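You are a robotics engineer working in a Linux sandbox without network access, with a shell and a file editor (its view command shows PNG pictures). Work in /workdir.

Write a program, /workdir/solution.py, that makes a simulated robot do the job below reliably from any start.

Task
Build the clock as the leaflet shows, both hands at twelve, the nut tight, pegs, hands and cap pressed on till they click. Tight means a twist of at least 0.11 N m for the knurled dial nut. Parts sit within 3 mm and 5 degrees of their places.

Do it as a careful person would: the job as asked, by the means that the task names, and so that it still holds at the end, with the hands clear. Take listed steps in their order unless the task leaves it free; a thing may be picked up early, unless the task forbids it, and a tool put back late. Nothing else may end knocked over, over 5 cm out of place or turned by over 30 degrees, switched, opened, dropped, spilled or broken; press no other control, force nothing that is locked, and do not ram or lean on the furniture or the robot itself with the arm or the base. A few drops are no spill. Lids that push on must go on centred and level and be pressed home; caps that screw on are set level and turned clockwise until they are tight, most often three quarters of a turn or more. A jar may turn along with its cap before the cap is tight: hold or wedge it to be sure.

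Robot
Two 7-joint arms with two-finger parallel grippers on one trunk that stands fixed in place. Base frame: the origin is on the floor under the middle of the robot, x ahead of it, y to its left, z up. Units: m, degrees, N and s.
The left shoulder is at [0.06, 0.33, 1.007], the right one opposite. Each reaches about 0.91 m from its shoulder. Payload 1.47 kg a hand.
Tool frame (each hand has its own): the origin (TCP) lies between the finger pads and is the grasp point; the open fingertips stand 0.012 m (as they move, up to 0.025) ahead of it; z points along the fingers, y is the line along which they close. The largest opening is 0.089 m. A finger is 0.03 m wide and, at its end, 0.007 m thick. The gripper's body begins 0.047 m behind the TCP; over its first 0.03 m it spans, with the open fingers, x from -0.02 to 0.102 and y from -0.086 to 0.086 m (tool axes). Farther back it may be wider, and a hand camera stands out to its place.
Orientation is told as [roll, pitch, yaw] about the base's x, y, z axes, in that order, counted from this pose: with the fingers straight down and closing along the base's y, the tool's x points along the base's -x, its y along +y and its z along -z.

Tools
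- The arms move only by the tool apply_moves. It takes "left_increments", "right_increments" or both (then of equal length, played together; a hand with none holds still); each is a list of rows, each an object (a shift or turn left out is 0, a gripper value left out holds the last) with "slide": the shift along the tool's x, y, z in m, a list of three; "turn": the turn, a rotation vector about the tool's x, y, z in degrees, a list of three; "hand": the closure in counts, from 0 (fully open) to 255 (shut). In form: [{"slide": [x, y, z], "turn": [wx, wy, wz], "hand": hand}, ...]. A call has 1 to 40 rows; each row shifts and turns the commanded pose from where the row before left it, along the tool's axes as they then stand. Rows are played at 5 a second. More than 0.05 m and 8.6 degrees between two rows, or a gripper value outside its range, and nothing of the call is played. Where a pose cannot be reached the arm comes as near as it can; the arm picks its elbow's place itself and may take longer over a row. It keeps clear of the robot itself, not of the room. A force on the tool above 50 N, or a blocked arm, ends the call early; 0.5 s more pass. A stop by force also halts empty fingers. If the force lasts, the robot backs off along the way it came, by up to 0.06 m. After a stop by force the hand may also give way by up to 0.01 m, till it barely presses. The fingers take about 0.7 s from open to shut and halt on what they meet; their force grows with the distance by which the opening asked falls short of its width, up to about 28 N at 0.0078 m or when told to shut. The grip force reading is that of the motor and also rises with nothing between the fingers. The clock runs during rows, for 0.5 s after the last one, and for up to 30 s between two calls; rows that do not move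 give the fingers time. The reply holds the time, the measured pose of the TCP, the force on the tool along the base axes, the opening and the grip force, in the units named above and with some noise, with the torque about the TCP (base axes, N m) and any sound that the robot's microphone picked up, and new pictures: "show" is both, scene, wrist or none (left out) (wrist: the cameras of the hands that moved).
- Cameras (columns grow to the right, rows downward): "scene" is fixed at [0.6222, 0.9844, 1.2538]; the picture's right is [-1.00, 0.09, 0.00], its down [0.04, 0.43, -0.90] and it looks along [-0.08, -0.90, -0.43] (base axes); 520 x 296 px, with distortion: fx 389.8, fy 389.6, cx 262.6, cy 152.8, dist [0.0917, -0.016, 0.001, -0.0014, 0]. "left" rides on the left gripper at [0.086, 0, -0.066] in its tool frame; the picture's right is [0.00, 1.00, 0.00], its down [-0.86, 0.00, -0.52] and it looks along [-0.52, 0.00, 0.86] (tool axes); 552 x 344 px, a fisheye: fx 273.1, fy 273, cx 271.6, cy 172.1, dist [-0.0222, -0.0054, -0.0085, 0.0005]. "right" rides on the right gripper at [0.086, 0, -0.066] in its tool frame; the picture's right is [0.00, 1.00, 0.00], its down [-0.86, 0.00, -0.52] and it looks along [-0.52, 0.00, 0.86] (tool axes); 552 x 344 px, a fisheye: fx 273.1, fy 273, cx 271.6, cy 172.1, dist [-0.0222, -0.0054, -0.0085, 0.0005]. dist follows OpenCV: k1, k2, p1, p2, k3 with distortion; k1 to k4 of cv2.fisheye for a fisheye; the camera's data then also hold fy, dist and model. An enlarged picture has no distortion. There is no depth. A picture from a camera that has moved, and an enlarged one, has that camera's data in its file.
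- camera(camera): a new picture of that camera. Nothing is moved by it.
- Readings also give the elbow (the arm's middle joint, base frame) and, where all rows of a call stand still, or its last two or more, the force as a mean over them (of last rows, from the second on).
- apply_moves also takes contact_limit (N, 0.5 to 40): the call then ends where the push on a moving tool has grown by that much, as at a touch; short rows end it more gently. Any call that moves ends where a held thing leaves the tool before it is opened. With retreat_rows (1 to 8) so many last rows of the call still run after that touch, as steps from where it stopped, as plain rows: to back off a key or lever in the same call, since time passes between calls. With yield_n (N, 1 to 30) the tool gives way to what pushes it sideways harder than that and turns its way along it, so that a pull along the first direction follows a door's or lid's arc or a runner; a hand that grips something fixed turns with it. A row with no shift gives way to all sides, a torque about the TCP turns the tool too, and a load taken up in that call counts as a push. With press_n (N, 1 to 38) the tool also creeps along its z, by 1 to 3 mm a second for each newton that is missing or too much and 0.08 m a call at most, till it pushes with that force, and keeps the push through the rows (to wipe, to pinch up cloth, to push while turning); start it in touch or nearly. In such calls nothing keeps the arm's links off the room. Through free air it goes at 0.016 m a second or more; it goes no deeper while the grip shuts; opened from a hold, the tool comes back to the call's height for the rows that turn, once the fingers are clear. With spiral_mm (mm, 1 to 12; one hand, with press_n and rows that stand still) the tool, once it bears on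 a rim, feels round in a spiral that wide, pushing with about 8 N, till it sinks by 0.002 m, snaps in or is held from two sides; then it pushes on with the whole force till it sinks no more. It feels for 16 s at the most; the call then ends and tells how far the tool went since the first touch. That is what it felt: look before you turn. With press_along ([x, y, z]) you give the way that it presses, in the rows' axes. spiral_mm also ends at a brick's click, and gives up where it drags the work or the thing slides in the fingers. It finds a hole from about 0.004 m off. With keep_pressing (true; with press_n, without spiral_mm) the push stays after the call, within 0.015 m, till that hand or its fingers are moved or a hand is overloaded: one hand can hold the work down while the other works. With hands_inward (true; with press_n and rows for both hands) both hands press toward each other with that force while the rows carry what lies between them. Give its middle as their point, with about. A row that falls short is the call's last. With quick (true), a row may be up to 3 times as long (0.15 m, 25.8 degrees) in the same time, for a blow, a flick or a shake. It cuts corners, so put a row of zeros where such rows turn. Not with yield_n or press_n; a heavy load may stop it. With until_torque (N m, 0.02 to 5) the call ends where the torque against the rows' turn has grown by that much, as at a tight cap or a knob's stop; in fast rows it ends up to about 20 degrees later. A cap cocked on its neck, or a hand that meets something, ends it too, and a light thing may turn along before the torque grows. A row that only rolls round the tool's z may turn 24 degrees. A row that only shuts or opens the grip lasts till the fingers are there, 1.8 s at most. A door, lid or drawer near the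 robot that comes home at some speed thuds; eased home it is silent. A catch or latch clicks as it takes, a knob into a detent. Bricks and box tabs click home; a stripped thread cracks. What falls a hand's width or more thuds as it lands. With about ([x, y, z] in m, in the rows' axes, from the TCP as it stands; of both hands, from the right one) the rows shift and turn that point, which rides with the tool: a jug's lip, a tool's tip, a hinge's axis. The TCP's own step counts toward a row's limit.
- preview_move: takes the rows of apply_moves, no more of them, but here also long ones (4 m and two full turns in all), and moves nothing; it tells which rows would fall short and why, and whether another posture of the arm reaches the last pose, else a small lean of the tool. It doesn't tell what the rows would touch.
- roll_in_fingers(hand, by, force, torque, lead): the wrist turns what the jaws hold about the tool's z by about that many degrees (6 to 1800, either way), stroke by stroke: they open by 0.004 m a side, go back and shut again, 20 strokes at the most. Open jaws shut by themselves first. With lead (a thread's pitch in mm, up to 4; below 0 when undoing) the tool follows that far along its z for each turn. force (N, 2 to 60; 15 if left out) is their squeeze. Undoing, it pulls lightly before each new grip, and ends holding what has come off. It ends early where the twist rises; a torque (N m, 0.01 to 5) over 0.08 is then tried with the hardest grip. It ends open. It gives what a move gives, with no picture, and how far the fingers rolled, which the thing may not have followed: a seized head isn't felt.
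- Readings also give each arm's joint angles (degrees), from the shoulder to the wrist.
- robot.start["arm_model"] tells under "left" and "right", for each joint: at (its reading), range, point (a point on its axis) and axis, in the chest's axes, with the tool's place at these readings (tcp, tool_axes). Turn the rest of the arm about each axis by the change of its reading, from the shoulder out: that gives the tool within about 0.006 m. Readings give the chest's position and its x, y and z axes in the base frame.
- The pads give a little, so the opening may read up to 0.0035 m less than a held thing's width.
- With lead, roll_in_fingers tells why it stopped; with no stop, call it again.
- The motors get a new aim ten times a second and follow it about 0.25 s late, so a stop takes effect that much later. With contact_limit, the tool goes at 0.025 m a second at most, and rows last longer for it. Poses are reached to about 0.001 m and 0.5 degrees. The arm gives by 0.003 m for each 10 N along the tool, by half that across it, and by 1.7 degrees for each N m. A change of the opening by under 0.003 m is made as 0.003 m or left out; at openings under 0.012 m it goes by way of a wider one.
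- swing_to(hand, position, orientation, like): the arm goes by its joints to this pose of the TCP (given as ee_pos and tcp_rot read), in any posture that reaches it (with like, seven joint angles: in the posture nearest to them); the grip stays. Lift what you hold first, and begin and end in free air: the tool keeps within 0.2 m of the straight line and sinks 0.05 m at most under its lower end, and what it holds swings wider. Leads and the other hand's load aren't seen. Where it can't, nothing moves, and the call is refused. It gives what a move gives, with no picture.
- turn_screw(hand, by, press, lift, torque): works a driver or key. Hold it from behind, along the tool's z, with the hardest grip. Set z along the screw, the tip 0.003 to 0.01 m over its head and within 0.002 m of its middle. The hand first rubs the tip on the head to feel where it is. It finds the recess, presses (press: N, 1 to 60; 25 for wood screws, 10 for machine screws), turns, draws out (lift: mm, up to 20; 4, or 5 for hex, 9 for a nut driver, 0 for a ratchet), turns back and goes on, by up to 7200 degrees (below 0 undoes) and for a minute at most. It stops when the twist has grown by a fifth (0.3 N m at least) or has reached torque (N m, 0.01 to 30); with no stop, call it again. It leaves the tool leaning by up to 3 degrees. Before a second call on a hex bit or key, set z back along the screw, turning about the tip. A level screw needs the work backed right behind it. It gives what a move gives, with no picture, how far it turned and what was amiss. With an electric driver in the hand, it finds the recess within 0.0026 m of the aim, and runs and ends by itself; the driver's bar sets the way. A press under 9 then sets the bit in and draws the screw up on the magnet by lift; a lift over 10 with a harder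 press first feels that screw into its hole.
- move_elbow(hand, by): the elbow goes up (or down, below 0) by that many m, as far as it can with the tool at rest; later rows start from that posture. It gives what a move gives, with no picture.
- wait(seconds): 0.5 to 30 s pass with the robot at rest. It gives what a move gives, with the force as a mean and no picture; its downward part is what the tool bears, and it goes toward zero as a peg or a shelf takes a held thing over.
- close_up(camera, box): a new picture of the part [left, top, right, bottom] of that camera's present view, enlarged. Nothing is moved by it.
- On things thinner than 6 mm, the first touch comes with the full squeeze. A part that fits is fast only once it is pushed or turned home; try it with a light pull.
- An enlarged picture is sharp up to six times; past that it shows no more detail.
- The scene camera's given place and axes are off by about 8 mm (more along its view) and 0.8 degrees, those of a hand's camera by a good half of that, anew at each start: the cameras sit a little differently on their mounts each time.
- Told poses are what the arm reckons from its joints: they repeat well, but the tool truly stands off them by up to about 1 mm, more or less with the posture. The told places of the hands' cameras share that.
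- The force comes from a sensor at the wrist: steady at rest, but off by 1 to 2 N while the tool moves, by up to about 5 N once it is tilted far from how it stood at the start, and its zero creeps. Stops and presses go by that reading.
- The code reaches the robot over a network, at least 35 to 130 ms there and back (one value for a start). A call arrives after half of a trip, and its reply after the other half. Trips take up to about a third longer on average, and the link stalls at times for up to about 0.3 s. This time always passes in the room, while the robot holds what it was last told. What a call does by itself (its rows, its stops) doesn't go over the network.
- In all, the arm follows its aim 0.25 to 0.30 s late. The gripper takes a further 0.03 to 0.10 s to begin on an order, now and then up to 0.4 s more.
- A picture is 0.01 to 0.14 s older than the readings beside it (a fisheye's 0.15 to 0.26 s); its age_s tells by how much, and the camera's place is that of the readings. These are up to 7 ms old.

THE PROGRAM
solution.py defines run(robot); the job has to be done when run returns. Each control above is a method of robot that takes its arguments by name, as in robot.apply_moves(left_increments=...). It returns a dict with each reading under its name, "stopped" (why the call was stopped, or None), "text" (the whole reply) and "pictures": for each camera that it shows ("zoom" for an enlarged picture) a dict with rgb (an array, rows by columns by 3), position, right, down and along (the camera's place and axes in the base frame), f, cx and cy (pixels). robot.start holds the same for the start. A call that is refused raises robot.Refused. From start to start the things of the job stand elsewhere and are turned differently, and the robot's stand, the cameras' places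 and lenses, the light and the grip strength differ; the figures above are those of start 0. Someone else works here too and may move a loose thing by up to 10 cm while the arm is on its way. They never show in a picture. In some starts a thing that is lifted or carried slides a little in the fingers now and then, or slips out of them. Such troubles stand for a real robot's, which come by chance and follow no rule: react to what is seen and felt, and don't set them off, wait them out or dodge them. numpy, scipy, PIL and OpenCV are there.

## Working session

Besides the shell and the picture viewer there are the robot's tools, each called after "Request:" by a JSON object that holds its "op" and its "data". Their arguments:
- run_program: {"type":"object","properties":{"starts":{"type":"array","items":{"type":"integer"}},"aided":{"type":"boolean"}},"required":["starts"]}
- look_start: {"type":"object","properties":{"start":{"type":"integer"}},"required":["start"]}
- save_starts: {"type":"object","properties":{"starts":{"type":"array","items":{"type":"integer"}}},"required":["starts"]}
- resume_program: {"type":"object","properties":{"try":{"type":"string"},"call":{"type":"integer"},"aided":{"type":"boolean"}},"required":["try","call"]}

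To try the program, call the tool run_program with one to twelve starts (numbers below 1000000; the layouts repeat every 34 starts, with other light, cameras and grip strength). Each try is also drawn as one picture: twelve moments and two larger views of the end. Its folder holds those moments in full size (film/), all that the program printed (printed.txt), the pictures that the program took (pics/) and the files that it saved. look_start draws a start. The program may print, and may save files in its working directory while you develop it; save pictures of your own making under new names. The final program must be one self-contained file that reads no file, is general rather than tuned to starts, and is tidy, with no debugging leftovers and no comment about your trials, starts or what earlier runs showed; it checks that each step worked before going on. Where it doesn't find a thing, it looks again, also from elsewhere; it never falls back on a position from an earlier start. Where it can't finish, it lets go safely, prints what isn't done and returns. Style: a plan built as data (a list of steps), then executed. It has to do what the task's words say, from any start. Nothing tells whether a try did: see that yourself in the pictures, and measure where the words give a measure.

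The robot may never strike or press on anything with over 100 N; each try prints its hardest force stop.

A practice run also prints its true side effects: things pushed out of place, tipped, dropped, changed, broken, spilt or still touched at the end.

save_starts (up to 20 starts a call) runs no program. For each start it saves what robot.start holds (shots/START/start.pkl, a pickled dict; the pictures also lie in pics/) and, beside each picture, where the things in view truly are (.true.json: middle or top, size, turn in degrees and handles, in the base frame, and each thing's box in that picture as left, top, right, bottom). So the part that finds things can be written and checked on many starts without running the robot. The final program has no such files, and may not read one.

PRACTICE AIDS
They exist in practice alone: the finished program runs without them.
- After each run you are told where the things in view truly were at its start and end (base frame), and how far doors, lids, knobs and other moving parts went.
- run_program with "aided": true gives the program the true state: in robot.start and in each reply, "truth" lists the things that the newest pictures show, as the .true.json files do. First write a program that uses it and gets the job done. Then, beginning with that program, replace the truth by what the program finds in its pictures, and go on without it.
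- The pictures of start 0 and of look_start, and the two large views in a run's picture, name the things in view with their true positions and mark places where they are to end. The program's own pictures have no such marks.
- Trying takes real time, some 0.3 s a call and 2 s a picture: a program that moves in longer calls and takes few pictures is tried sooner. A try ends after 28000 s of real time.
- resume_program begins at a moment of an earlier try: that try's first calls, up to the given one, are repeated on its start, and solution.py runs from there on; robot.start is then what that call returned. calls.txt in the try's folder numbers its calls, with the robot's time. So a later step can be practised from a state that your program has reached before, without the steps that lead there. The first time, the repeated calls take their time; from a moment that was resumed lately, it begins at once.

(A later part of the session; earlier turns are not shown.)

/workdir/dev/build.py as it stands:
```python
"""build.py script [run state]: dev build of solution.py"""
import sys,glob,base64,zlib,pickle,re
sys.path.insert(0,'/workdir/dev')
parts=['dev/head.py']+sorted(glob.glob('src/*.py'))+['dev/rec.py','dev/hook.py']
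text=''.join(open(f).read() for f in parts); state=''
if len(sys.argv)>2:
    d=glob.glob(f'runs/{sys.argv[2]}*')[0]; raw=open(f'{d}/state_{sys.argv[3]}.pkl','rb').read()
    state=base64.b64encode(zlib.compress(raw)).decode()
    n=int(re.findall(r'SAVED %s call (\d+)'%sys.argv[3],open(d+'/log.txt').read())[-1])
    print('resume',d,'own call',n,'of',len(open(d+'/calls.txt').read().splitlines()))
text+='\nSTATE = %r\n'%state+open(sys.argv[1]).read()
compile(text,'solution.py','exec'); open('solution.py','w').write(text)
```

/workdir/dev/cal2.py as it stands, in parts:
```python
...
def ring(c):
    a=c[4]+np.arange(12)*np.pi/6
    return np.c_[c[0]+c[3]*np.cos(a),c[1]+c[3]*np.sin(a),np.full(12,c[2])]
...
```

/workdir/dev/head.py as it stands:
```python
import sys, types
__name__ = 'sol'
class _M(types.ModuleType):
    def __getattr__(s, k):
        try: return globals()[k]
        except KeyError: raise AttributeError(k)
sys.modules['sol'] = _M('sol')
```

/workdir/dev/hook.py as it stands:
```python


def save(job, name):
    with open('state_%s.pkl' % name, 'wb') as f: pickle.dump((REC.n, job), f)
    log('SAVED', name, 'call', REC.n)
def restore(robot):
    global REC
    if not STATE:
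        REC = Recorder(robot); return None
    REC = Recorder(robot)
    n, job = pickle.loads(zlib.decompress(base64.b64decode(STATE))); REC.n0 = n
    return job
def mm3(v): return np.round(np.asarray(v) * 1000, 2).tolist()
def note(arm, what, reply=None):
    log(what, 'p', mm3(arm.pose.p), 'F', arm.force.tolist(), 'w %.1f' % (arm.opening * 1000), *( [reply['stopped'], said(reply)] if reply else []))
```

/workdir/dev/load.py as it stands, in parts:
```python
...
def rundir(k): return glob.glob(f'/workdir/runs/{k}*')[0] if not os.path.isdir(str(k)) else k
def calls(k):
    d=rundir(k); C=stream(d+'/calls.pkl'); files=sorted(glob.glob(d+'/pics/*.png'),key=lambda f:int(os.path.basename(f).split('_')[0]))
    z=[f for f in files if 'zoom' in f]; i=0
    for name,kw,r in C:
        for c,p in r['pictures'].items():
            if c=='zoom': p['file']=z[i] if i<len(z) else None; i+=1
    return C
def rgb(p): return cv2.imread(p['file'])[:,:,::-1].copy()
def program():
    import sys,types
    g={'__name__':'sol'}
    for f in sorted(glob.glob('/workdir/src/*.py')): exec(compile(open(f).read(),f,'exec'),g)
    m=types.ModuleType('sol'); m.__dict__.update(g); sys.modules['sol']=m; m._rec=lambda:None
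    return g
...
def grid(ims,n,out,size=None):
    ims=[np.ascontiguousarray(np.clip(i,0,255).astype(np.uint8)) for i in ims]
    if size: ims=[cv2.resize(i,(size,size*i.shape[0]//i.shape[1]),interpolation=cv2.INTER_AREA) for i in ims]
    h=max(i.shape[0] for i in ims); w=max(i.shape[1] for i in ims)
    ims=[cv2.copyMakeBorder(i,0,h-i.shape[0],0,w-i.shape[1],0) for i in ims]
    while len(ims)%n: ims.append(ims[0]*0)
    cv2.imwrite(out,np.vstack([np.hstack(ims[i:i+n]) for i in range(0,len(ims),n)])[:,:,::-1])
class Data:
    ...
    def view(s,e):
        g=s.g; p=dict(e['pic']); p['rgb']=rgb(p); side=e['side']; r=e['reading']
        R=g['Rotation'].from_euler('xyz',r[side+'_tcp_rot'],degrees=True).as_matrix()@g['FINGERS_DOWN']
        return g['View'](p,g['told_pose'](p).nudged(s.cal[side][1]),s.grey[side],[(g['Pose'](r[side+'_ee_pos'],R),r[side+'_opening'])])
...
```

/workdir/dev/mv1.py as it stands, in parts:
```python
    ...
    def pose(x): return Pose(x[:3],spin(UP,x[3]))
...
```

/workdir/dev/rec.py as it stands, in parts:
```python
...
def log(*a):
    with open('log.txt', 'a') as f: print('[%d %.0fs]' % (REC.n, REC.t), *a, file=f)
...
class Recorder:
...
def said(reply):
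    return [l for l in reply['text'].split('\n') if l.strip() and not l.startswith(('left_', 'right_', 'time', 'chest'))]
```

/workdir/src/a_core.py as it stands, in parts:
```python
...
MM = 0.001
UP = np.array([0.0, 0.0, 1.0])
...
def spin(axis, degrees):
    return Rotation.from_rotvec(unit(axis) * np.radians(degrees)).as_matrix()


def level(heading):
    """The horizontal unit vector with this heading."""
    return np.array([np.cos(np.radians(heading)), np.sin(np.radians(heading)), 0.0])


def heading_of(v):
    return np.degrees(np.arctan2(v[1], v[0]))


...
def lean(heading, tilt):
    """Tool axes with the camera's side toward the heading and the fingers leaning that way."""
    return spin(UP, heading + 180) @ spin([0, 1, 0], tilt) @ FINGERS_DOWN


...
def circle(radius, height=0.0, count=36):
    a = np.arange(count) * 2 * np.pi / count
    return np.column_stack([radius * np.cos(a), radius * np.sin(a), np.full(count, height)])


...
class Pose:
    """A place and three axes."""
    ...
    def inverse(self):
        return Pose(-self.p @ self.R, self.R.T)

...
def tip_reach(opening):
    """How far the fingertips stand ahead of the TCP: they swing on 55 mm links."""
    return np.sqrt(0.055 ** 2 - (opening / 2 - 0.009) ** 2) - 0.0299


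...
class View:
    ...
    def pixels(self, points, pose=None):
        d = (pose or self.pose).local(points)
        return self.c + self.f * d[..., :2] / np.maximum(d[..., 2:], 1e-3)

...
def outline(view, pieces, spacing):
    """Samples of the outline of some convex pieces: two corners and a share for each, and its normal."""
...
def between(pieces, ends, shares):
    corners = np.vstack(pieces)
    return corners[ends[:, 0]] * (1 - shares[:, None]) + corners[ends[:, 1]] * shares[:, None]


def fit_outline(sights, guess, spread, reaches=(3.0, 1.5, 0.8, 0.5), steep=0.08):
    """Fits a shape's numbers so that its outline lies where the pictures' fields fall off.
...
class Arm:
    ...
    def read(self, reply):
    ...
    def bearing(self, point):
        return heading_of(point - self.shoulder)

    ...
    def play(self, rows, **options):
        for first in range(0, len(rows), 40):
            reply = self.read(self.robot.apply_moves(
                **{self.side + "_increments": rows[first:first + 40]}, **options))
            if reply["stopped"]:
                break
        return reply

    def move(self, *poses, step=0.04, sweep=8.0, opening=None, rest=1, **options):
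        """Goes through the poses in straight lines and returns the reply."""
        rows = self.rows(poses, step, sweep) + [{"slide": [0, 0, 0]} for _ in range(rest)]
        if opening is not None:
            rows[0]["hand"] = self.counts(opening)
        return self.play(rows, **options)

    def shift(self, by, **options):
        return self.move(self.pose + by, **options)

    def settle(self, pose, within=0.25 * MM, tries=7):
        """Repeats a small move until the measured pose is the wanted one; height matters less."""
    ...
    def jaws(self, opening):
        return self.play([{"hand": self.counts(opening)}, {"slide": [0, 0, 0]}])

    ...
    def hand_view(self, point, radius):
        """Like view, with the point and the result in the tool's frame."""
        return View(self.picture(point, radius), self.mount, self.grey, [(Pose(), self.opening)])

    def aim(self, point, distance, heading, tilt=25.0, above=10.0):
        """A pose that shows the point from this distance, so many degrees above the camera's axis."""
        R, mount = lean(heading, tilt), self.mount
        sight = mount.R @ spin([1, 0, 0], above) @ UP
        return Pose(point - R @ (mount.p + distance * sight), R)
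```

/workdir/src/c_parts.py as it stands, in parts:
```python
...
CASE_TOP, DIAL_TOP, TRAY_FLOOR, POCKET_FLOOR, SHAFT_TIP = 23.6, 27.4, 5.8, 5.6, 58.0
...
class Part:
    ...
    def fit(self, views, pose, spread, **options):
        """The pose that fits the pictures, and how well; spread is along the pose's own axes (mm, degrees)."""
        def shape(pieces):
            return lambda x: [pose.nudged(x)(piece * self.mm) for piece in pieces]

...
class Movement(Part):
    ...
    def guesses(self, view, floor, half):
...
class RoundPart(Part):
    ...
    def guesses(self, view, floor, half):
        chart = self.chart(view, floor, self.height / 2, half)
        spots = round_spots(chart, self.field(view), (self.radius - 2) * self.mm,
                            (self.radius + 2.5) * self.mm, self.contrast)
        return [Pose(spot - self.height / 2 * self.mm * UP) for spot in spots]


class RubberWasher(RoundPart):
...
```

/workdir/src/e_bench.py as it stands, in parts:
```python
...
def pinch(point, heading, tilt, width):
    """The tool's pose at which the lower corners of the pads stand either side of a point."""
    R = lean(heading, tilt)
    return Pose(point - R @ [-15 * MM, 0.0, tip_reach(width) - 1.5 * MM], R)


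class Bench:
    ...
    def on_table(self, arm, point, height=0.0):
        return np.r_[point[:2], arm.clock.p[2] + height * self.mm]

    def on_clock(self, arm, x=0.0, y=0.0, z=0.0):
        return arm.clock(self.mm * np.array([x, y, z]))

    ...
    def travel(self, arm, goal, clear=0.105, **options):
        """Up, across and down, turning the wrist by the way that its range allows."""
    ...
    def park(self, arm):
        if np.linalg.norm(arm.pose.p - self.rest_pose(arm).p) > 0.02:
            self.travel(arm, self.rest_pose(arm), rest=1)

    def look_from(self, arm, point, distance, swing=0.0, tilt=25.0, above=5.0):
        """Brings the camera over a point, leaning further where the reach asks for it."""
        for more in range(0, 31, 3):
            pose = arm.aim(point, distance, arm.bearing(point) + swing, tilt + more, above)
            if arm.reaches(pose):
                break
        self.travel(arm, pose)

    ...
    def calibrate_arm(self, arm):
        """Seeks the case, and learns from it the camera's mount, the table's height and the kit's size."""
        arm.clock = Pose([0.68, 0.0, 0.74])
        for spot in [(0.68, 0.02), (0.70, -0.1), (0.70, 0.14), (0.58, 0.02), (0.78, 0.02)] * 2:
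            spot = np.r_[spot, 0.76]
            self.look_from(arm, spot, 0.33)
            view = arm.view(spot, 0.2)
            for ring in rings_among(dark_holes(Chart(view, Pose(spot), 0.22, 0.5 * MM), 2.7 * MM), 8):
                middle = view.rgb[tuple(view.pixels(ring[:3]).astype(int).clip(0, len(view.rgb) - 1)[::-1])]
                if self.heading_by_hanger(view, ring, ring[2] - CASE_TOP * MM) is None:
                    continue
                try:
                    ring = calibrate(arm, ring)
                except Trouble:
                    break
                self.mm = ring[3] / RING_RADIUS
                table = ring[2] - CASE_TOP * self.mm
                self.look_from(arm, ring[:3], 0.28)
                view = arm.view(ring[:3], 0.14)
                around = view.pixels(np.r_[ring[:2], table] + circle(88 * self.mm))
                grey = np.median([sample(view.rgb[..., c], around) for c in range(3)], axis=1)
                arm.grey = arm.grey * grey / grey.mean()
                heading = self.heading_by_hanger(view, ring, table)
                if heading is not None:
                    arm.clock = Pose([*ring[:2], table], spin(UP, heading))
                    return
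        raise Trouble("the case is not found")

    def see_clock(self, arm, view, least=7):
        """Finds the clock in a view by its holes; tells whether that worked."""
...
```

```bash
cd /workdir && cat runs/014_start11/log.txt | cut -c1-420; cat runs/014_start11/printed.txt | tail
```

```text
[25 30s] right [680.98, 8.25, 735.81] 2.7826934174045164 0.0011006657504920138
[49 57s] left [681.02, 7.29, 736.0] 2.589445017440653 0.00109864920743142
[50 60s] SAVED cal call 50
[52 66s] left 0 1 dz 2.41 F -0.2 [0.  0.3 0.2] stopped in row 5 (left hand): the force on the tool changed by as much as was asked; the commanded pose now lies on the row's line, as far along as the tool got ["left joints allow a turn about the tool's z of: [210.0, -200.0]", "stopped in row 5 (left hand): the force on the tool changed by as much as was asked; the commanded pose now lies on the row's line, as far alon
[55 72s] left 15 1 dz 2.23 F 0.1 [ 0.5 -0.1  0. ] stopped in row 5 (left hand): the force on the tool changed by as much as was asked; the commanded pose now lies on the row's line, as far along as the tool got ["left joints allow a turn about the tool's z of: [220.0, -220.0]", "stopped in row 5 (left hand): the force on the tool changed by as much as was asked; the commanded pose now lies on the row's line, as far a
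[58 77s] left 30 0.5 dz 2.37 F 0.2 [ 0.3 -0.3  0.4] stopped in row 7 (left hand): the force on the tool changed by as much as was asked; the commanded pose now lies on the row's line, as far along as the tool got ["left joints allow a turn about the tool's z of: [240.0, -240.0]", "stopped in row 7 (left hand): the force on the tool changed by as much as was asked; the commanded pose now lies on the row's line, as far
[61 82s] left 45 2 dz 2.01 F 0.2 [ 0.6 -0.5  0.4] stopped in row 4 (left hand): the force on the tool changed by as much as was asked; the commanded pose now lies on the row's line, as far along as the tool got ["left joints allow a turn about the tool's z of: [300.0, -300.0]", "stopped in row 4 (left hand): the force on the tool changed by as much as was asked; the commanded pose now lies on the row's line, as far a
[64 87s] left 30 4 dz 2.17 F 0.2 [ 0.3 -0.7  0.8] stopped in row 3 (left hand): the force on the tool changed by as much as was asked; the commanded pose now lies on the row's line, as far along as the tool got ["left joints allow a turn about the tool's z of: [240.0, -240.0]", "stopped in row 3 (left hand): the force on the tool changed by as much as was asked; the commanded pose now lies on the row's line, as far a
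[68 98s] right 0 1 dz 3.10 F 0.2 [ 0.2 -0.3  0.2] stopped in row 4 (right hand): the force on the tool changed by as much as was asked; the commanded pose now lies on the row's line, as far along as the tool got ["right joints allow a turn about the tool's z of: [200.0, -200.0]", "stopped in row 4 (right hand): the force on the tool changed by as much as was asked; the commanded pose now lies on the row's line, as fa
[71 103s] right 15 1 dz 3.22 F 0.1 [ 0.1 -0.2  0.6] stopped in row 5 (right hand): the force on the tool changed by as much as was asked; the commanded pose now lies on the row's line, as far along as the tool got ["right joints allow a turn about the tool's z of: [210.0, -220.0]", "stopped in row 5 (right hand): the force on the tool changed by as much as was asked; the commanded pose now lies on the row's line, as 
[74 108s] right 30 0.5 dz 2.86 F -0.2 [ 0.3 -0.5  0.5] stopped in row 8 (right hand): the force on the tool changed by as much as was asked; the commanded pose now lies on the row's line, as far along as the tool got ["right joints allow a turn about the tool's z of: [240.0, -240.0]", "stopped in row 8 (right hand): the force on the tool changed by as much as was asked; the commanded pose now lies on the row's line, 
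[77 113s] right 45 2 dz 2.30 F 0.1 [-0.1 -0.5  0.7] stopped in row 4 (right hand): the force on the tool changed by as much as was asked; the commanded pose now lies on the row's line, as far along as the tool got ["right joints allow a turn about the tool's z of: [300.0, -300.0]", "stopped in row 4 (right hand): the force on the tool changed by as much as was asked; the commanded pose now lies on the row's line, as 
[80 118s] right 30 4 dz 2.86 F 0.3 [ 0.  -0.8  0.7] stopped in row 3 (right hand): the force on the tool changed by as much as was asked; the commanded pose now lies on the row's line, as far along as the tool got ["right joints allow a turn about the tool's z of: [240.0, -240.0]", "stopped in row 3 (right hand): the force on the tool changed by as much as was asked; the commanded pose now lies on the row's line, as 
```

```bash
cd /workdir && python - <<'E'
import sys; sys.path.insert(0,'dev')
from load import *
g=program(); C=calls('014_start11'); print(C[58][1]); print(C[58][2]['text']); print([k for k in C[58][2]]); print(C[0][2]['arm_model']['left']['range'])
E
sed -i "s/not l.startswith(('left_', 'right_', 'time', 'chest'))/not l.startswith(('left_', 'right_', 'time', 'chest', 'left joints', 'right joints'))/" dev/rec.py
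cat > dev/x1.py <<'E'
def run(robot):
    B = restore(robot); L, R = B.left, B.right
    for A, s in ((L, 1), (R, -1)):
        for tilt, x, w in ((0, 0.55, 0.02), (15, 0.55, 0.02), (30, 0.55, 0.02), (45, 0.55, 0.02), (30, 0.55, 0.06), (30, 0.8, 0.02)):
            P = B.on_table(A, [x, 0.02 if x < 0.7 else s * 0.08]); g = pinch(P, A.bearing(P), tilt, w)
            B.travel(A, g + 0.004 * UP, opening=w); out = []
            for n in (2, 6, 12):
                r = A.play([{'slide': [0, 0, 0]}] * 8, press_n=n, press_along=(-UP @ A.pose.R).tolist())
                out.append('dz %.2f F %.1f' % ((A.pose.p[2] - g.p[2]) * 1000, A.force[2]))
            log(A.side, tilt, x, w, out, said(r))
            A.shift(0.01 * UP)
        B.park(A)
E
python dev/build.py dev/x1.py 014_start11 cal
```

```text
{'left_increments': [{'slide': [-0.0002675985983525245, 1.843451702379934e-05, 0.00041508181134646905], 'turn': [0.007945043019223372, 0.0052631456797244125, -0.01378899359918075]}, {'slide': [-0.00026764116188638043, 1.8427667064111347e-05, 0.0004150546722053431], 'turn': [0.007945043019223372, 0.0052631456797244125, -0.01378899359918075]}, {'slide': [-0.0002676837212769004, 1.8420803097926888e-05, 0.0004150275301053898], 'turn': [0.007945043019223372, 0.0052631456797244125, -0.01378899359918075]}, {'slide': [-0.0002677262765204421, 1.8413925125833417e-05, 0.0004150003850489324], 'turn': [0.007945043019223372, 0.0052631456797244125, -0.01378899359918075]}, {'slide': [-0.0002677688276133633, 1.8407033148419602e-05, 0.0004149732370382939], 'turn': [0.007945043019223372, 0.0052631456797244125, -0.01378899359918075]}, {'slide': [-0.0002678113745520222, 1.8400127166275286e-05, 0.0004149460860757978], 'turn': [0.007945043019223372, 0.0052631456797244125, -0.01378899359918075]}, {'slide':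 [-0.0002678539173327776, 1.8393207179991518e-05, 0.000414918932163768], 'turn': [0.007945043019223372, 0.0052631456797244125, -0.01378899359918075]}, {'slide': [-0.00026789645595198824, 1.8386273190160553e-05, 0.0004148917753045284], 'turn': [0.007945043019223372, 0.0052631456797244125, -0.01378899359918075]}, {'slide': [-0.00026793899040601356, 1.8379325197375848e-05, 0.0004148646155004031], 'turn': [0.007945043019223372, 0.0052631456797244125, -0.01378899359918075]}, {'slide': [-0.0002679815206912131, 1.837236320223204e-05, 0.0004148374527537168], 'turn': [0.007945043019223372, 0.0052631456797244125, -0.01378899359918075]}, {'slide': [-0.000268024046803947, 1.836538720532498e-05, 0.00041481028706679405], 'turn': [0.007945043019223372, 0.0052631456797244125, -0.01378899359918075]}, {'slide': [-0.0002680665687405756, 1.8358397207251705e-05, 0.00041478311844195996], 'turn': [0.007945043019223372, 0.0052631456797244125, -0.01378899359918075]}, {'slide': [-0.0002681090864974597, 1.8351393208610465e-05, 0.00041475594688153975], 'turn': [0.007945043019223372, 0.0052631456797244125, -0.01378899359918075]}, {'slide': [-0.00026815160007096026, 1.8344375210000703e-05, 0.00041472877238785886], 'turn': [0.007945043019223372, 0.0052631456797244125, -0.01378899359918075]}, {'slide': [-0.0002681941094574388, 1.8337343212023056e-05, 0.00041470159496324313], 'turn': [0.007945043019223372, 0.0052631456797244125, -0.01378899359918075]}, {'slide': [-0.0002682366146532571, 1.8330297215279358e-05, 0.0004146744146100184], 'turn': [0.007945043019223372, 0.0052631456797244125, -0.01378899359918075]}, {'slide': [-0.00026827911565477743, 1.8323237220372652e-05, 0.00041464723133051104], 'turn': [0.007945043019223372, 0.0052631456797244125, -0.01378899359918075]}, {'slide': [-0.00026832161245836226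, 1.831616322790716e-05, 0.00041462004512704754], 'turn': [0.007945043019223372, 0.0052631456797244125, -0.01378899359918075]}, {'slide': [-0.00026836410506037446, 1.8309075238488325e-05, 0.0004145928560019546], 'turn': [0.007945043019223372, 0.0052631456797244125, -0.01378899359918075]}, {'slide': [0, 0, 0]}], 'contact_limit': 2}
time: 76.8
left_ee_pos: [0.5511, 0.0191, 0.7663]
left_tcp_rot: [0.0, 29.9, 147.4]
left_force: [0.3, -0.3, 0.4]
left_moment: [0.05, 0.08, 0.01]
left_opening: 0.0194
left_grasp_force: 0.0
left_joint angles: [30.4, 31.1, -3.5, 125.8, -31.8, -7.9, 27.9]
left_elbow: [0.2309, 0.2342, 1.2311]
right_ee_pos: [0.4793, -0.3795, 1.0074]
right_tcp_rot: [0.0, 24.9, -179.8]
right_force: [0.4, -0.6, 0.1]
right_moment: [0.09, 0.05, 0.04]
right_opening: 0.0889
right_grasp_force: 0.0
right_joint angles: [2.7, -28.0, -10.0, 145.4, -2.5, 37.5, -5.8]
right_elbow: [-0.031, -0.343, 1.2899]
left joints allow a turn about the tool's z of: [240.0, -240.0]
chest position: [-0.0001, -0.0002, 1.0069]
chest axes: [[1.0, 0.0, 0.0], [0.0, 1.0, 0.0], [0.0, 0.0, 1.0]]
stopped in row 7 (left hand): the force on the tool changed by as much as was asked; the commanded pose now lies on the row's line, as far along as the tool got
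['stopped', 'text', 'time', 'left_ee_pos', 'left_tcp_rot', 'left_force', 'left_moment', 'left_opening', 'left_grasp_force', 'left_joint angles', 'left_elbow', 'right_ee_pos', 'right_tcp_rot', 'right_force', 'right_moment', 'right_opening', 'right_grasp_force', 'right_joint angles', 'right_elbow', "left joints allow a turn about the tool's z of", 'chest position', 'chest axes', 'stopped in row 7 (left hand)', 'pictures']
[[-175.0, 175.0], [-116.0, 118.0], [-175.0, 175.0], [-3.0, 181.0], [-175.0, 175.0], [-95.0, 178.0], [-175.0, 175.0]]
resume runs/014_start11 own call 50 of 82
```

Request:
{"op": "resume_program", "data": {"try": "014_start11", "call": 50}}

```text
start 11: the program ran to its end; ended at 197 s after 62 calls; force stops 0; side effects: none; picture: runs/015_start11/film.png
truly, at the start (base frame, m): clock case middle [0.701, 0.008, 0.754], turned -87.0 degrees; clock movement middle [0.563, 0.239, 0.771], turned -85.0 degrees; printed clock dial middle [0.704, 0.333, 0.781], turned -85.0 degrees; rubber washer middle [0.544, 0.331, 0.753], turned -85.0 degrees; brass washer middle [0.538, 0.407, 0.753], turned -85.0 degrees; teal hour peg middle [0.541, -0.273, 0.75], turned 146.0 degrees; teal hour peg middle [0.567, -0.334, 0.757], turned -87.0 degrees; orange hour peg middle [0.621, -0.28, 0.757], turned -87.0 degrees; teal hour peg middle [0.599, -0.121, 0.743], turned 114.0 degrees; teal hour peg middle [0.488, -0.191, 0.743], turned 68.0 degrees; orange hour peg middle [0.651, -0.156, 0.75], turned 35.0 degrees; teal hour peg middle [0.616, -0.215, 0.75], turned 15.0 degrees; teal hour peg middle [0.604, -0.336, 0.75], turned -100.0 degrees; orange hour peg middle [0.727, -0.344, 0.75], turned 14.0 degrees; teal hour peg middle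 [0.675, -0.226, 0.757], turned -87.0 degrees; teal hour peg middle [0.654, -0.296, 0.75], turned -2.0 degrees
truly, at the end (base frame, m): clock case middle [0.701, 0.008, 0.754], turned -87.0 degrees; clock movement middle [0.563, 0.239, 0.771], turned -85.0 degrees; printed clock dial middle [0.704, 0.333, 0.781], turned -85.0 degrees; rubber washer middle [0.544, 0.331, 0.753], turned -85.0 degrees; brass washer middle [0.538, 0.407, 0.753], turned -85.0 degrees; teal hour peg middle [0.541, -0.273, 0.75], turned 146.0 degrees; teal hour peg middle [0.567, -0.334, 0.757], turned -87.0 degrees; orange hour peg middle [0.621, -0.28, 0.757], turned -87.0 degrees; teal hour peg middle [0.599, -0.121, 0.743], turned 114.0 degrees; teal hour peg middle [0.488, -0.191, 0.743], turned 68.0 degrees; orange hour peg middle [0.651, -0.156, 0.75], turned 35.0 degrees; teal hour peg middle [0.616, -0.215, 0.75], turned 15.0 degrees; teal hour peg middle [0.604, -0.336, 0.75], turned -100.0 degrees; orange hour peg middle [0.727, -0.344, 0.75], turned 14.0 degrees; teal hour peg middle [0.675, -0.226, 0.757], turned -87.0 degrees; teal hour peg middle [0.654, -0.296, 0.75], turned -2.0 degrees
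```

```bash
cd /workdir && ls runs | tail -2; cat runs/015*/log.txt | cut -c1-320; cat runs/015*/printed.txt | tail; head -3 runs/015*/calls.txt
```

```text
014_start11
015_start11
[4 71s] left 0 0.55 0.02 ['dz 2.71 F 2.3', 'dz 2.71 F 6.0', 'dz 2.61 F 11.4'] []
[9 81s] left 15 0.55 0.02 ['dz 2.43 F 2.5', 'dz 2.43 F 6.0', 'dz 2.33 F 13.1'] []
[14 92s] left 30 0.55 0.02 ['dz 2.37 F 3.0', 'dz 2.37 F 6.6', 'dz 2.37 F 11.5'] []
[19 101s] left 45 0.55 0.02 ['dz 2.11 F 2.8', 'dz 2.11 F 4.5', 'dz 2.01 F 11.7'] []
[24 112s] left 30 0.55 0.06 ['dz 2.47 F 1.0', 'dz 2.27 F 6.0', 'dz 2.77 F 13.9'] []
[29 124s] left 30 0.8 0.02 ['dz 2.37 F 2.5', 'dz 2.37 F 6.2', 'dz 2.37 F 13.0'] []
[35 140s] right 0 0.55 0.02 ['dz 2.90 F 0.7', 'dz 2.90 F 6.1', 'dz 2.80 F 10.6'] []
[40 150s] right 15 0.55 0.02 ['dz 3.02 F 2.4', 'dz 3.02 F 5.8', 'dz 2.92 F 12.5'] []
[45 160s] right 30 0.55 0.02 ['dz 2.66 F 2.5', 'dz 2.66 F 5.8', 'dz 2.56 F 12.3'] []
[50 170s] right 45 0.55 0.02 ['dz 2.40 F 2.7', 'dz 2.40 F 5.8', 'dz 2.40 F 10.7'] []
[55 181s] right 30 0.55 0.06 ['dz 2.86 F 1.1', 'dz 2.76 F 5.8', 'dz 2.56 F 9.8'] []
[60 192s] right 30 0.8 0.02 ['dz 2.96 F 2.5', 'dz 2.86 F 5.9', 'dz 2.86 F 12.6'] []
1 3.5 s swing_to
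2 6.9 s swing_to
3 10.6 s apply_moves
```

```bash
cd /workdir && python - <<'E'
s=open('src/e_bench.py').read()
s=s.replace("tip_reach(width) - 1.5 * MM], R)","tip_reach(width)], R)")
s=s.replace("table = ring[2] - CASE_TOP * self.mm\n","table = ring[2] - CASE_TOP * self.mm + 1.3 * MM\n")
s=s.replace('''                middle = view.rgb[tuple(view.pixels(ring[:3]).astype(int).clip(0, len(view.rgb) - 1)[::-1])]
''','')
open('src/e_bench.py','w').write(s)
s=open('dev/hook.py').read()
s=s.replace("pickle.dump((REC.n, job), f)\n    log('SAVED', name, 'call', REC.n)","pickle.dump((REC.n + REC.n0, job), f)\n    log('SAVED', name, 'call', REC.n + REC.n0)").replace("REC = Recorder(robot); return None","REC = Recorder(robot); REC.n0 = 0; return None")
s+='''def show(view, groups=(), name=None):
    """draws outlines over a view and saves it"""
    im = np.clip(view.rgb, 0, 255).astype(np.uint8).copy()
    for pieces in groups:
        ends, sh, n = outline(view, pieces, 4.0)
        for p in view.pixels(between(pieces, ends, sh)):
            x, y = np.round(p).astype(int)
            if 0 < x < im.shape[1] and 0 <= y < im.shape[0]: im[y, x] = 255; im[y, x - 1] = 0
    cv2.imwrite('d%04d_%s.jpg' % (REC.n + REC.n0, name), im[:, :, ::-1], [cv2.IMWRITE_JPEG_QUALITY, 92])
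def posed(part, pose): return [pose(part.mm * p) for p in part.pieces]
def pstr(pose): return mm3(pose.p), np.round(Rotation.from_matrix(pose.R).as_euler('xyz', degrees=True), 1).tolist()
'''
open('dev/hook.py','w').write(s)
E
cat > dev/sh.py <<'E'
"""sh.py run [first last] [n] [size]: montage of the debug pictures"""
import sys; sys.path.insert(0,'/workdir/dev')
from load import *
d=rundir(sys.argv[1]); a=sys.argv[2:]
lo,hi=(int(a[0]),int(a[1])) if a else (0,10**6)
fs=[f for f in sorted(glob.glob(d+'/d[0-9]*.jpg')) if lo<=int(os.path.basename(f)[1:5])<=hi and (len(a)<5 or any(w in f for w in a[4].split(',')))]
ims=[]
for f in fs[:40]:
    im=cv2.imread(f)[:,:,::-1].copy(); cv2.putText(im,os.path.basename(f)[1:-4],(4,22),0,0.8,(255,255,0),2); ims.append(im)
print(len(fs)); grid(ims,int(a[2]) if len(a)>2 else 4,'/workdir/v/a.png',int(a[3]) if len(a)>3 else 400)
E
cat > dev/x2.py <<'E'
def find(B, arm, part, spot):
    spot = B.on_table(arm, spot, part.rests[0]); B.look_from(arm, spot, 0.28); v = arm.view(spot, 0.16)
    fits = [part.fit([v], g, (3, 3, 0.1, 0, 0, 5)) for g in part.guesses(v, spot, 0.17)]
    pose, q = max(fits, key=lambda f: f[1]); log('found', part.name, pstr(pose), q); return pose
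def close_look(B, arm, part, pose, r):
    v = arm.view(pose.p, r); pose, q = part.fit([v], pose, (3, 3, 0.1, 0, 0, 3)); log('close', pstr(pose), q); show(v, [posed(part, pose)], 'close'); return pose
def in_hand(arm, part, held, r, spread):
    v = arm.hand_view(held.p, r); new, q = part.fit([v], held, spread); log('in hand', pstr(held.inverse() @ new), q); show(v, [posed(part, new)], 'hand'); return new
def run(robot):
    B = restore(robot); L, R = B.left, B.right; u = B.mm
    for A in (L, R): A.clock = A.clock + 1.3 * MM * UP
    part = Movement(u); pose = find(B, L, part, [0.58, 0.28]); tilt = 28
    grasp = lambda pose: pinch(pose(u * np.array([-7, 0, 7.0])), heading_of(pose.R[:, 0]), tilt, 51 * u)
    B.travel(L, grasp(pose) + 0.04 * UP, opening=0.068)
    pose = close_look(B, L, part, pose, 0.05)
    r = L.move(grasp(pose) + 0.012 * UP, grasp(pose), step=0.005, contact_limit=6); note(L, 'down', r)
    r = L.jaws(0); note(L, 'shut', r); held = L.pose.inverse() @ pose
    r = L.shift(0.06 * UP, step=0.015, rest=3); note(L, 'up', r)
    held = in_hand(L, part, held, 0.05, (2, 2, 0.3, 0.3, 1, 1))
    goal = lambda: (L.clock + POCKET_FLOOR * u * UP) @ held.inverse()
    B.travel(L, goal() + 0.09 * UP + -0.06 * L.clock.R[:, 0])
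    v = L.view(B.on_clock(L, 10, 0, 20), 0.11); log(B.see_clock(L, v), pstr(L.clock)); show(v, [], 'clock')
    L.move(goal() + 0.04 * UP, goal() + 0.015 * UP, rest=3); 
    held = in_hand(L, part, held, 0.05, (2, 2, 0.3, 0.3, 1, 1))
    L.settle(goal() + 0.014 * UP); note(L, 'settled'); log(mm3(L.pose.p - goal().p))
    r = L.move(goal() + -0.002 * UP, step=0.002, contact_limit=5); note(L, 'placed', r); log(mm3(L.pose.p - goal().p))
    in_hand(L, part, held, 0.05, (2, 2, 0.3, 0.3, 1, 1))
    L.jaws(0.064); L.shift(0.08 * UP, step=0.02)
    B.look_from(L, B.on_clock(L, z=20), 0.22); v = L.view(B.on_clock(L, z=20), 0.1); log(B.see_clock(L, v), pstr(L.clock))
    pose = close_look(B, L, part, L.clock + POCKET_FLOOR * u * UP, 0.05); log('in clock', pstr(L.clock.inverse() @ pose))
    save(B, 'mov')
    part = RubberWasher(u); pose = find(B, L, part, [0.56, 0.34])
    grasp = lambda pose: pinch(pose.p - 2.2 * MM * UP - 1.5 * MM * level(L.bearing(pose.p)), L.bearing(pose.p), tilt, 23 * u)
    B.travel(L, grasp(pose) + 0.025 * UP, opening=0.036)
    pose = close_look(B, L, part, pose, 0.025)
    r = L.move(grasp(pose) + 0.008 * UP, grasp(pose), step=0.004, contact_limit=6); note(L, 'down', r)
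    r = L.jaws(23.7 * u - 0.002); note(L, 'shut', r); log(r['left_grasp_force']); held = L.pose.inverse() @ Pose(pose.p, spin(UP, L.bearing(pose.p)))
    held = in_hand(L, part, held, 0.025, (2, 2, 0.3, 2, 8, 0))
    r = L.shift(0.012 * UP, step=0.003); r = L.shift(0.05 * UP, step=0.015, rest=3); note(L, 'up', r)
    held = in_hand(L, part, held, 0.025, (2, 2, 0.3, 2, 8, 0))
    def goal(z):
        Rg = lean(L.bearing(L.clock.p), tilt); return Pose(B.on_clock(L, z=z) - Rg @ held.p, Rg)
    B.travel(L, goal(66), clear=0.13)
    held = in_hand(L, part, held, 0.03, (2, 2, 0.3, 2, 8, 0))
    L.settle(goal(62)); r = L.move(goal(38), step=0.003, contact_limit=3); note(L, 'thread', r); L.settle(goal(38))
    in_hand(L, part, held, 0.025, (2, 2, 0.3, 2, 8, 0))
    r = L.move(goal(24.5), step=0.002, contact_limit=3); note(L, 'thread', r); log(mm3(L.pose.p - goal(21.6).p))
    in_hand(L, part, held, 0.025, (2, 2, 0.3, 2, 8, 0))
    L.jaws(0.036); L.shift(0.07 * UP, step=0.02, rest=3)
    close_look(B, L, part, Pose(B.on_clock(L, z=21.6)), 0.03)
    save(B, 'rub')
E
python dev/build.py dev/x2.py 014_start11 cal
```

```text
resume runs/014_start11 own call 50 of 82
```

Request:
{"op": "resume_program", "data": {"try": "014_start11", "call": 50}}

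```text
start 11: the program ran to its end; ended at 125 s after 52 calls; force stops 0; side effects: none; picture: runs/016_start11/film.png
truly, at the start (base frame, m): clock case middle [0.701, 0.008, 0.754], turned -87.0 degrees; clock movement middle [0.563, 0.239, 0.771], turned -85.0 degrees; printed clock dial middle [0.704, 0.333, 0.781], turned -85.0 degrees; rubber washer middle [0.544, 0.331, 0.753], turned -85.0 degrees; brass washer middle [0.538, 0.407, 0.753], turned -85.0 degrees; teal hour peg middle [0.541, -0.273, 0.75], turned 146.0 degrees; teal hour peg middle [0.567, -0.334, 0.757], turned -87.0 degrees; orange hour peg middle [0.621, -0.28, 0.757], turned -87.0 degrees; teal hour peg middle [0.599, -0.121, 0.743], turned 114.0 degrees; teal hour peg middle [0.488, -0.191, 0.743], turned 68.0 degrees; orange hour peg middle [0.651, -0.156, 0.75], turned 35.0 degrees; teal hour peg middle [0.616, -0.215, 0.75], turned 15.0 degrees; teal hour peg middle [0.604, -0.336, 0.75], turned -100.0 degrees; orange hour peg middle [0.727, -0.344, 0.75], turned 14.0 degrees; teal hour peg middle [0.675, -0.226, 0.757], turned -87.0 degrees; teal hour peg middle [0.654, -0.296, 0.75], turned -2.0 degrees
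truly, at the end (base frame, m): clock case middle [0.7, 0.008, 0.754], turned -87.0 degrees; clock movement middle [0.687, 0.007, 0.772], turned -87.0 degrees; printed clock dial middle [0.704, 0.333, 0.781], turned -85.0 degrees; rubber washer middle [0.682, 0.007, 0.775], turned -118.0 degrees; brass washer middle [0.538, 0.407, 0.753], turned -85.0 degrees; teal hour peg middle [0.541, -0.273, 0.75], turned 146.0 degrees; teal hour peg middle [0.567, -0.334, 0.757], turned -87.0 degrees; orange hour peg middle [0.621, -0.28, 0.757], turned -87.0 degrees; teal hour peg middle [0.599, -0.121, 0.743], turned 114.0 degrees; teal hour peg middle [0.488, -0.191, 0.743], turned 68.0 degrees; orange hour peg middle [0.651, -0.156, 0.75], turned 35.0 degrees; teal hour peg middle [0.616, -0.215, 0.75], turned 15.0 degrees; teal hour peg middle [0.604, -0.336, 0.75], turned -100.0 degrees; orange hour peg middle [0.727, -0.344, 0.75], turned 14.0 degrees; teal hour peg middle [0.675, -0.226, 0.757], turned -87.0 degrees; teal hour peg middle [0.654, -0.296, 0.75], turned -2.0 degrees
```

```bash
cd /workdir && cat runs/016*/log.txt | cut -c1-220; cat runs/016*/printed.txt | tail; python dev/sh.py 016
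```

```text
[2 62s] found movement ([557.28, 239.12, 743.68], [0.0, -0.0, 4.3]) 0.7029702970297029
[4 65s] close ([557.03, 238.61, 743.68], [-0.0, -0.0, 4.5]) 0.7411764705882353
[5 68s] down p [552.5, 238.2, 777.4] F [0.1, -0.2, -0.2] w 68.0 None []
[6 70s] shut p [552.4, 238.2, 777.5] F [-0.2, -0.3, 0.1] w 57.6 None []
[7 72s] up p [552.3, 238.3, 837.3] F [0.5, -0.4, -1.0] w 57.6 None []
[8 72s] in hand ([0.36, 0.03, -0.13], [0.2, -0.1, -0.1]) 0.6417322834645669
[10 75s] True ([680.86, 7.61, 737.3], [0.0, 0.0, 2.6])
[12 77s] in hand ([0.02, -0.02, -0.16], [-0.0, -0.1, 0.0]) 0.6956521739130435
[19 84s] settled p [675.8, 7.6, 791.6] F [0.3, -0.3, -0.7] w 57.6
[19 84s] [-0.2, 0.17, 14.02]
[20 86s] placed p [676.8, 7.3, 778.6] F [0.3, -0.7, 0.4] w 57.6 stopped in row 10 (left hand): the force on the tool changed by as much as was asked; the commanded pose now lies on the row's line, as far along as the too
[20 86s] [0.8, -0.13, 1.02]
[21 86s] in hand ([-0.07, -0.01, -0.14], [-0.0, -0.1, -0.0]) 0.7114624505928854
[25 92s] True ([680.94, 7.61, 737.3], [0.0, 0.0, 2.6])
[26 92s] close ([681.39, 7.75, 743.43], [-0.0, 0.0, 2.4]) 0.6020408163265306
[26 92s] in clock ([0.46, 0.12, 6.13], [-0.0, 0.0, -0.2])
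[26 92s] SAVED mov call 76
[28 96s] found rubber washer ([544.96, 330.55, 753.23], [-0.0, 0.0, -0.3]) 1.0
[30 98s] close ([544.87, 330.76, 753.24], [-0.0, -0.0, -0.1]) 0.92
[31 101s] down p [545.5, 330.8, 780.3] F [0.5, -0.6, -0.5] w 35.6 None []
[32 102s] shut p [545.5, 330.8, 780.5] F [0.4, -0.6, -0.5] w 22.7 None []
[32 102s] 1.1
[33 102s] in hand ([-1.37, -0.3, 0.02], [-0.1, 5.1, -0.0]) 0.2948717948717949
[35 106s] up p [544.4, 330.6, 841.9] F [0.5, -0.9, -0.1] w 22.7 None []
[36 106s] in hand ([-0.47, 0.63, 0.06], [-0.1, 10.7, -0.0]) 0.5714285714285714
[38 110s] in hand ([0.12, 0.27, 0.02], [-0.1, 2.8, -0.0]) 0.4230769230769231
[42 116s] thread p [682.6, 5.7, 806.4] F [0.5, -0.1, 0.6] w 22.7 None []
[47 119s] in hand ([-0.01, 0.48, 0.01], [-0.1, -0.5, 0.0]) 0.44871794871794873
[48 122s] thread p [682.7, 6.1, 792.0] F [0.9, -0.6, 1.1] w 22.7 None []
[48 122s] [-0.15, 0.03, 3.81]
[49 122s] in hand ([-0.18, -0.99, 0.05], [0.0, 0.6, 0.0]) 0.35064935064935066
[52 125s] close ([679.91, 8.46, 761.04], [0.0, 0.0, -0.2]) 0.4444444444444444
[52 125s] SAVED rub call 102
13
```

View /workdir/v/a.png

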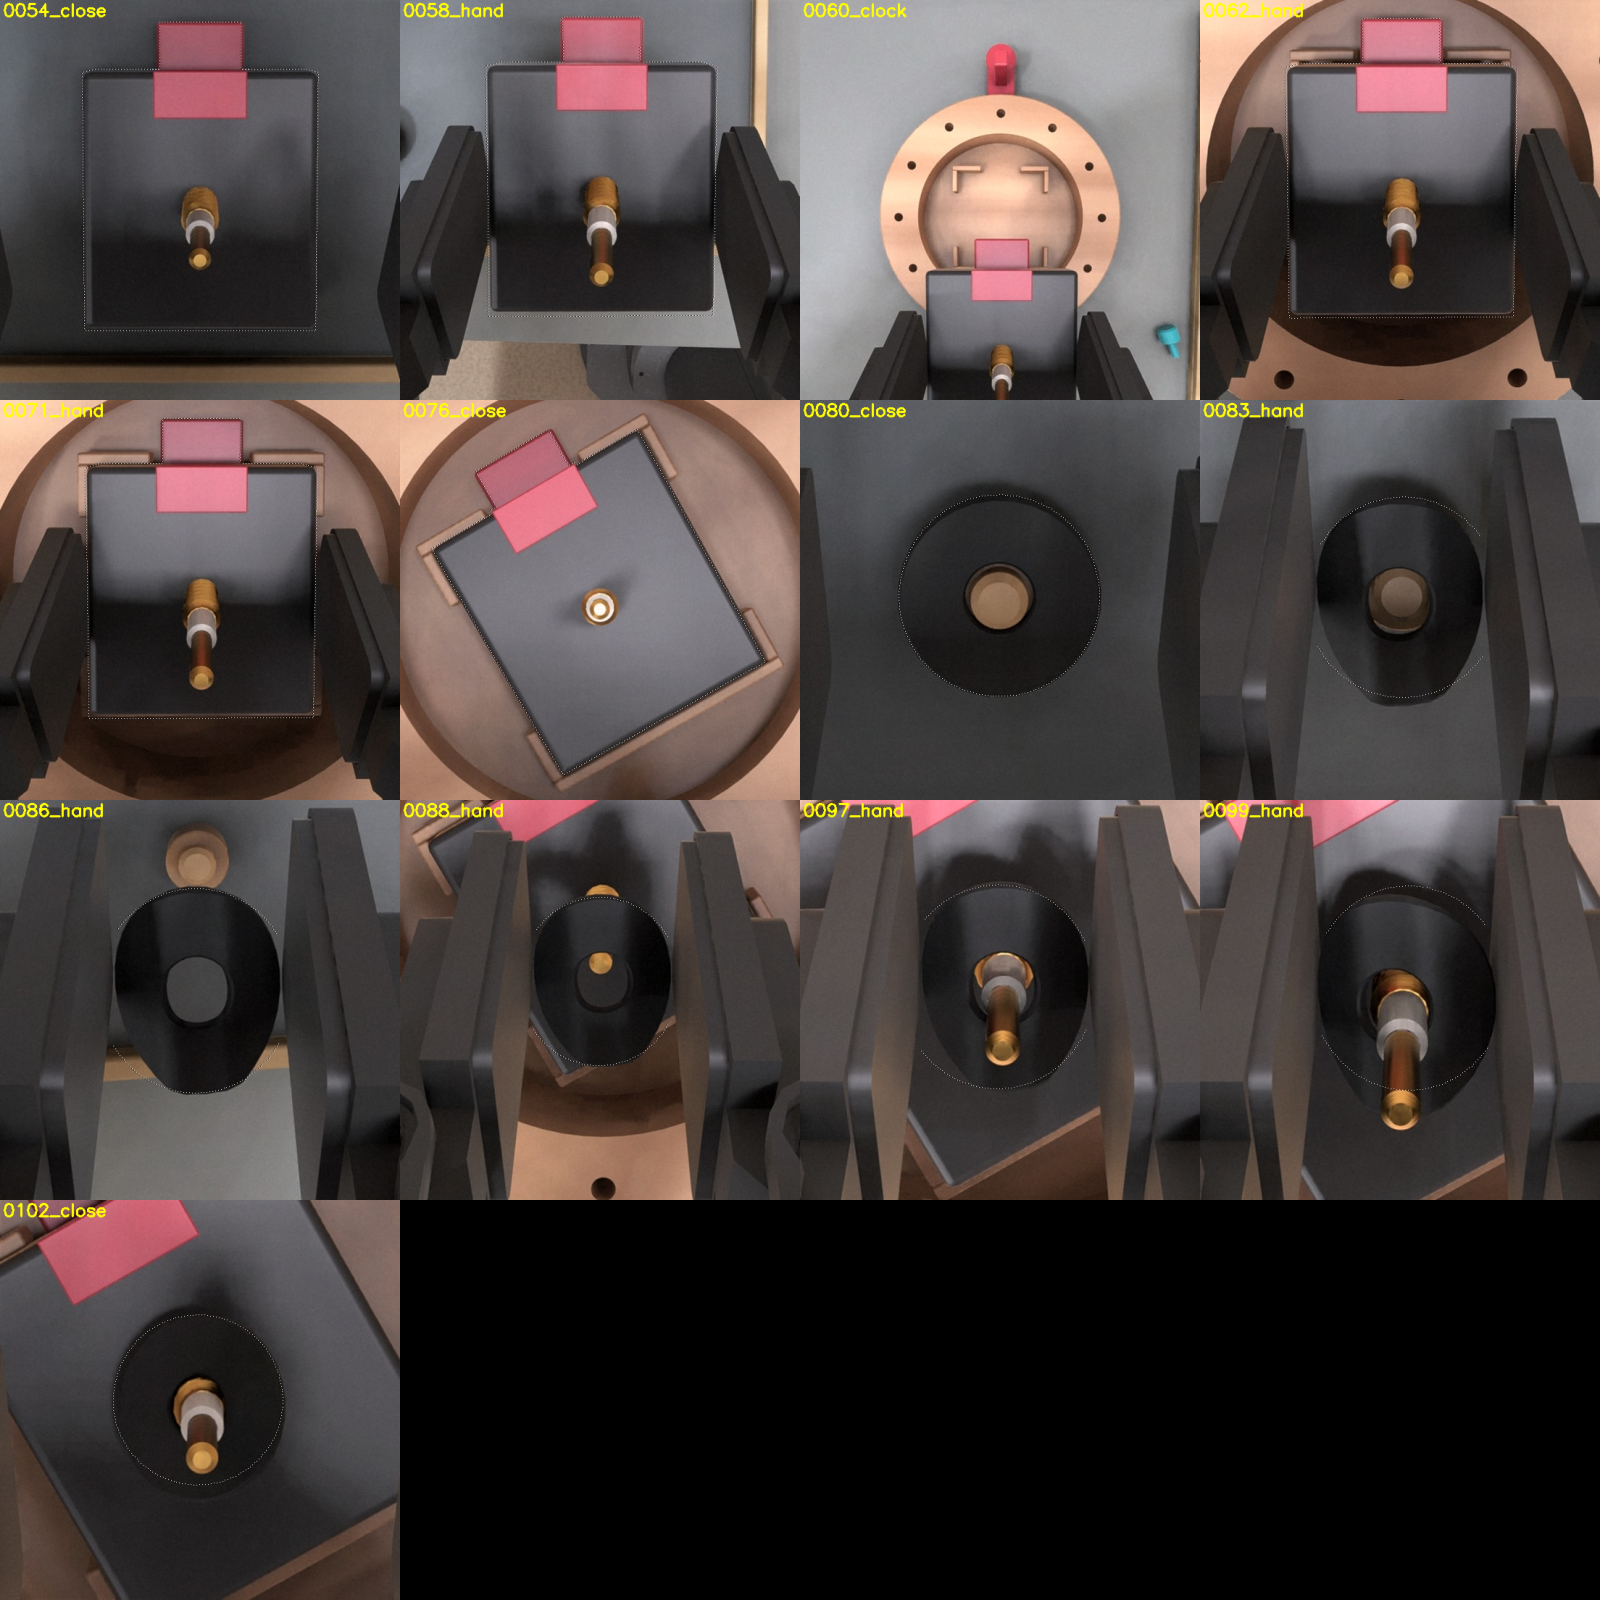

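```bash
cd /workdir && python - <<'E'
s=open('dev/x2.py').read()
open('dev/xlib.py','w').write(s[:s.index('def run(robot)')])
s=open('dev/build.py').read().replace("'dev/hook.py']","'dev/hook.py','dev/xlib.py']"); open('dev/build.py','w').write(s)
E
cat > dev/x3.py <<'E'
def shaft_tip(B, arm):
    tip = B.on_clock(arm, z=58.5); v = arm.view(tip, 0.02)
    shape = lambda x: [tip + [x[0], x[1], 0] + circle(x[2], -0.3 * MM)]
    x, q = fit_outline([(v, v.warmth, shape)], [0, 0, 1.6 * B.mm], [1 * MM, 1 * MM, 0.2 * MM], reaches=(0.8, 0.5)); log('tip', mm3(x), q); show(v, [shape(x)], 'tip')
def run(robot):
    B = restore(robot); L, R = B.left, B.right; u = B.mm
    out = []
    for a, b in ((36, 28), (36, 26), (36, 24), (30, 26), (30, 24), (22, 14), (22, 12), (22, 10), (22, 6), (22, 3), (10, 14), (14, 24)):
        L.jaws(a * MM); w0 = L.opening; L.jaws(b * MM); w1 = L.opening; L.play([{'slide': [0, 0, 0]}] * 3); out.append((a, b, *mm3([w0, w1, L.opening])))
    log(out); tilt = 42
    part = RubberWasher(u); pose = find(B, L, part, [0.56, 0.34])
    grasp = lambda pose: pinch(pose.p - 2.5 * MM * UP, L.bearing(pose.p), tilt, 23 * u)
    B.travel(L, grasp(pose) + 0.025 * UP, opening=0.033)
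    pose = close_look(B, L, part, pose, 0.025)
    r = L.move(grasp(pose) + 0.008 * UP, grasp(pose), step=0.004, contact_limit=6); note(L, 'down', r)
    r = L.jaws(23.7 * u + 0.0002); note(L, 'shut', r); log(r['left_grasp_force']); held = L.pose.inverse() @ Pose(pose.p, spin(UP, L.bearing(pose.p)))
    held = in_hand(L, part, held, 0.025, (2, 2, 0.3, 2, 2, 0))
    r = L.shift(0.012 * UP, step=0.003); r = L.shift(0.05 * UP, step=0.015, rest=3); note(L, 'up', r)
    def goal(z):
        Rg = lean(L.bearing(L.clock.p), tilt); return Pose(B.on_clock(L, z=z) - Rg @ held.p, Rg)
    B.travel(L, goal(66) + [0, 0.11, 0], clear=0.11)
    held = in_hand(L, part, held, 0.03, (2, 2, 0.3, 2, 2, 0))
    L.move(goal(66), rest=3); shaft_tip(B, L)
    L.settle(goal(62)); r = L.move(goal(39), step=0.003, contact_limit=3); note(L, 'thread', r); L.settle(goal(39))
    in_hand(L, part, held, 0.025, (2, 2, 0.3, 2, 2, 0)); shaft_tip(B, L)
    r = L.move(goal(25.5), step=0.002, contact_limit=3); note(L, 'thread', r); log(mm3(L.pose.p - goal(21.6).p))
    in_hand(L, part, held, 0.025, (2, 2, 0.3, 2, 2, 0))
    L.jaws(0.036); L.shift(0.07 * UP, step=0.02, rest=3)
    L.move(L.aim(B.on_clock(L, z=30), 0.18, L.bearing(L.clock.p), 10, 0), rest=3)
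    close_look(B, L, part, Pose(B.on_clock(L, z=22.2)), 0.03)
    save(B, 'rub')
E
python dev/build.py dev/x3.py 016 mov
```

```text
resume runs/016_start11 own call 76 of 102
```

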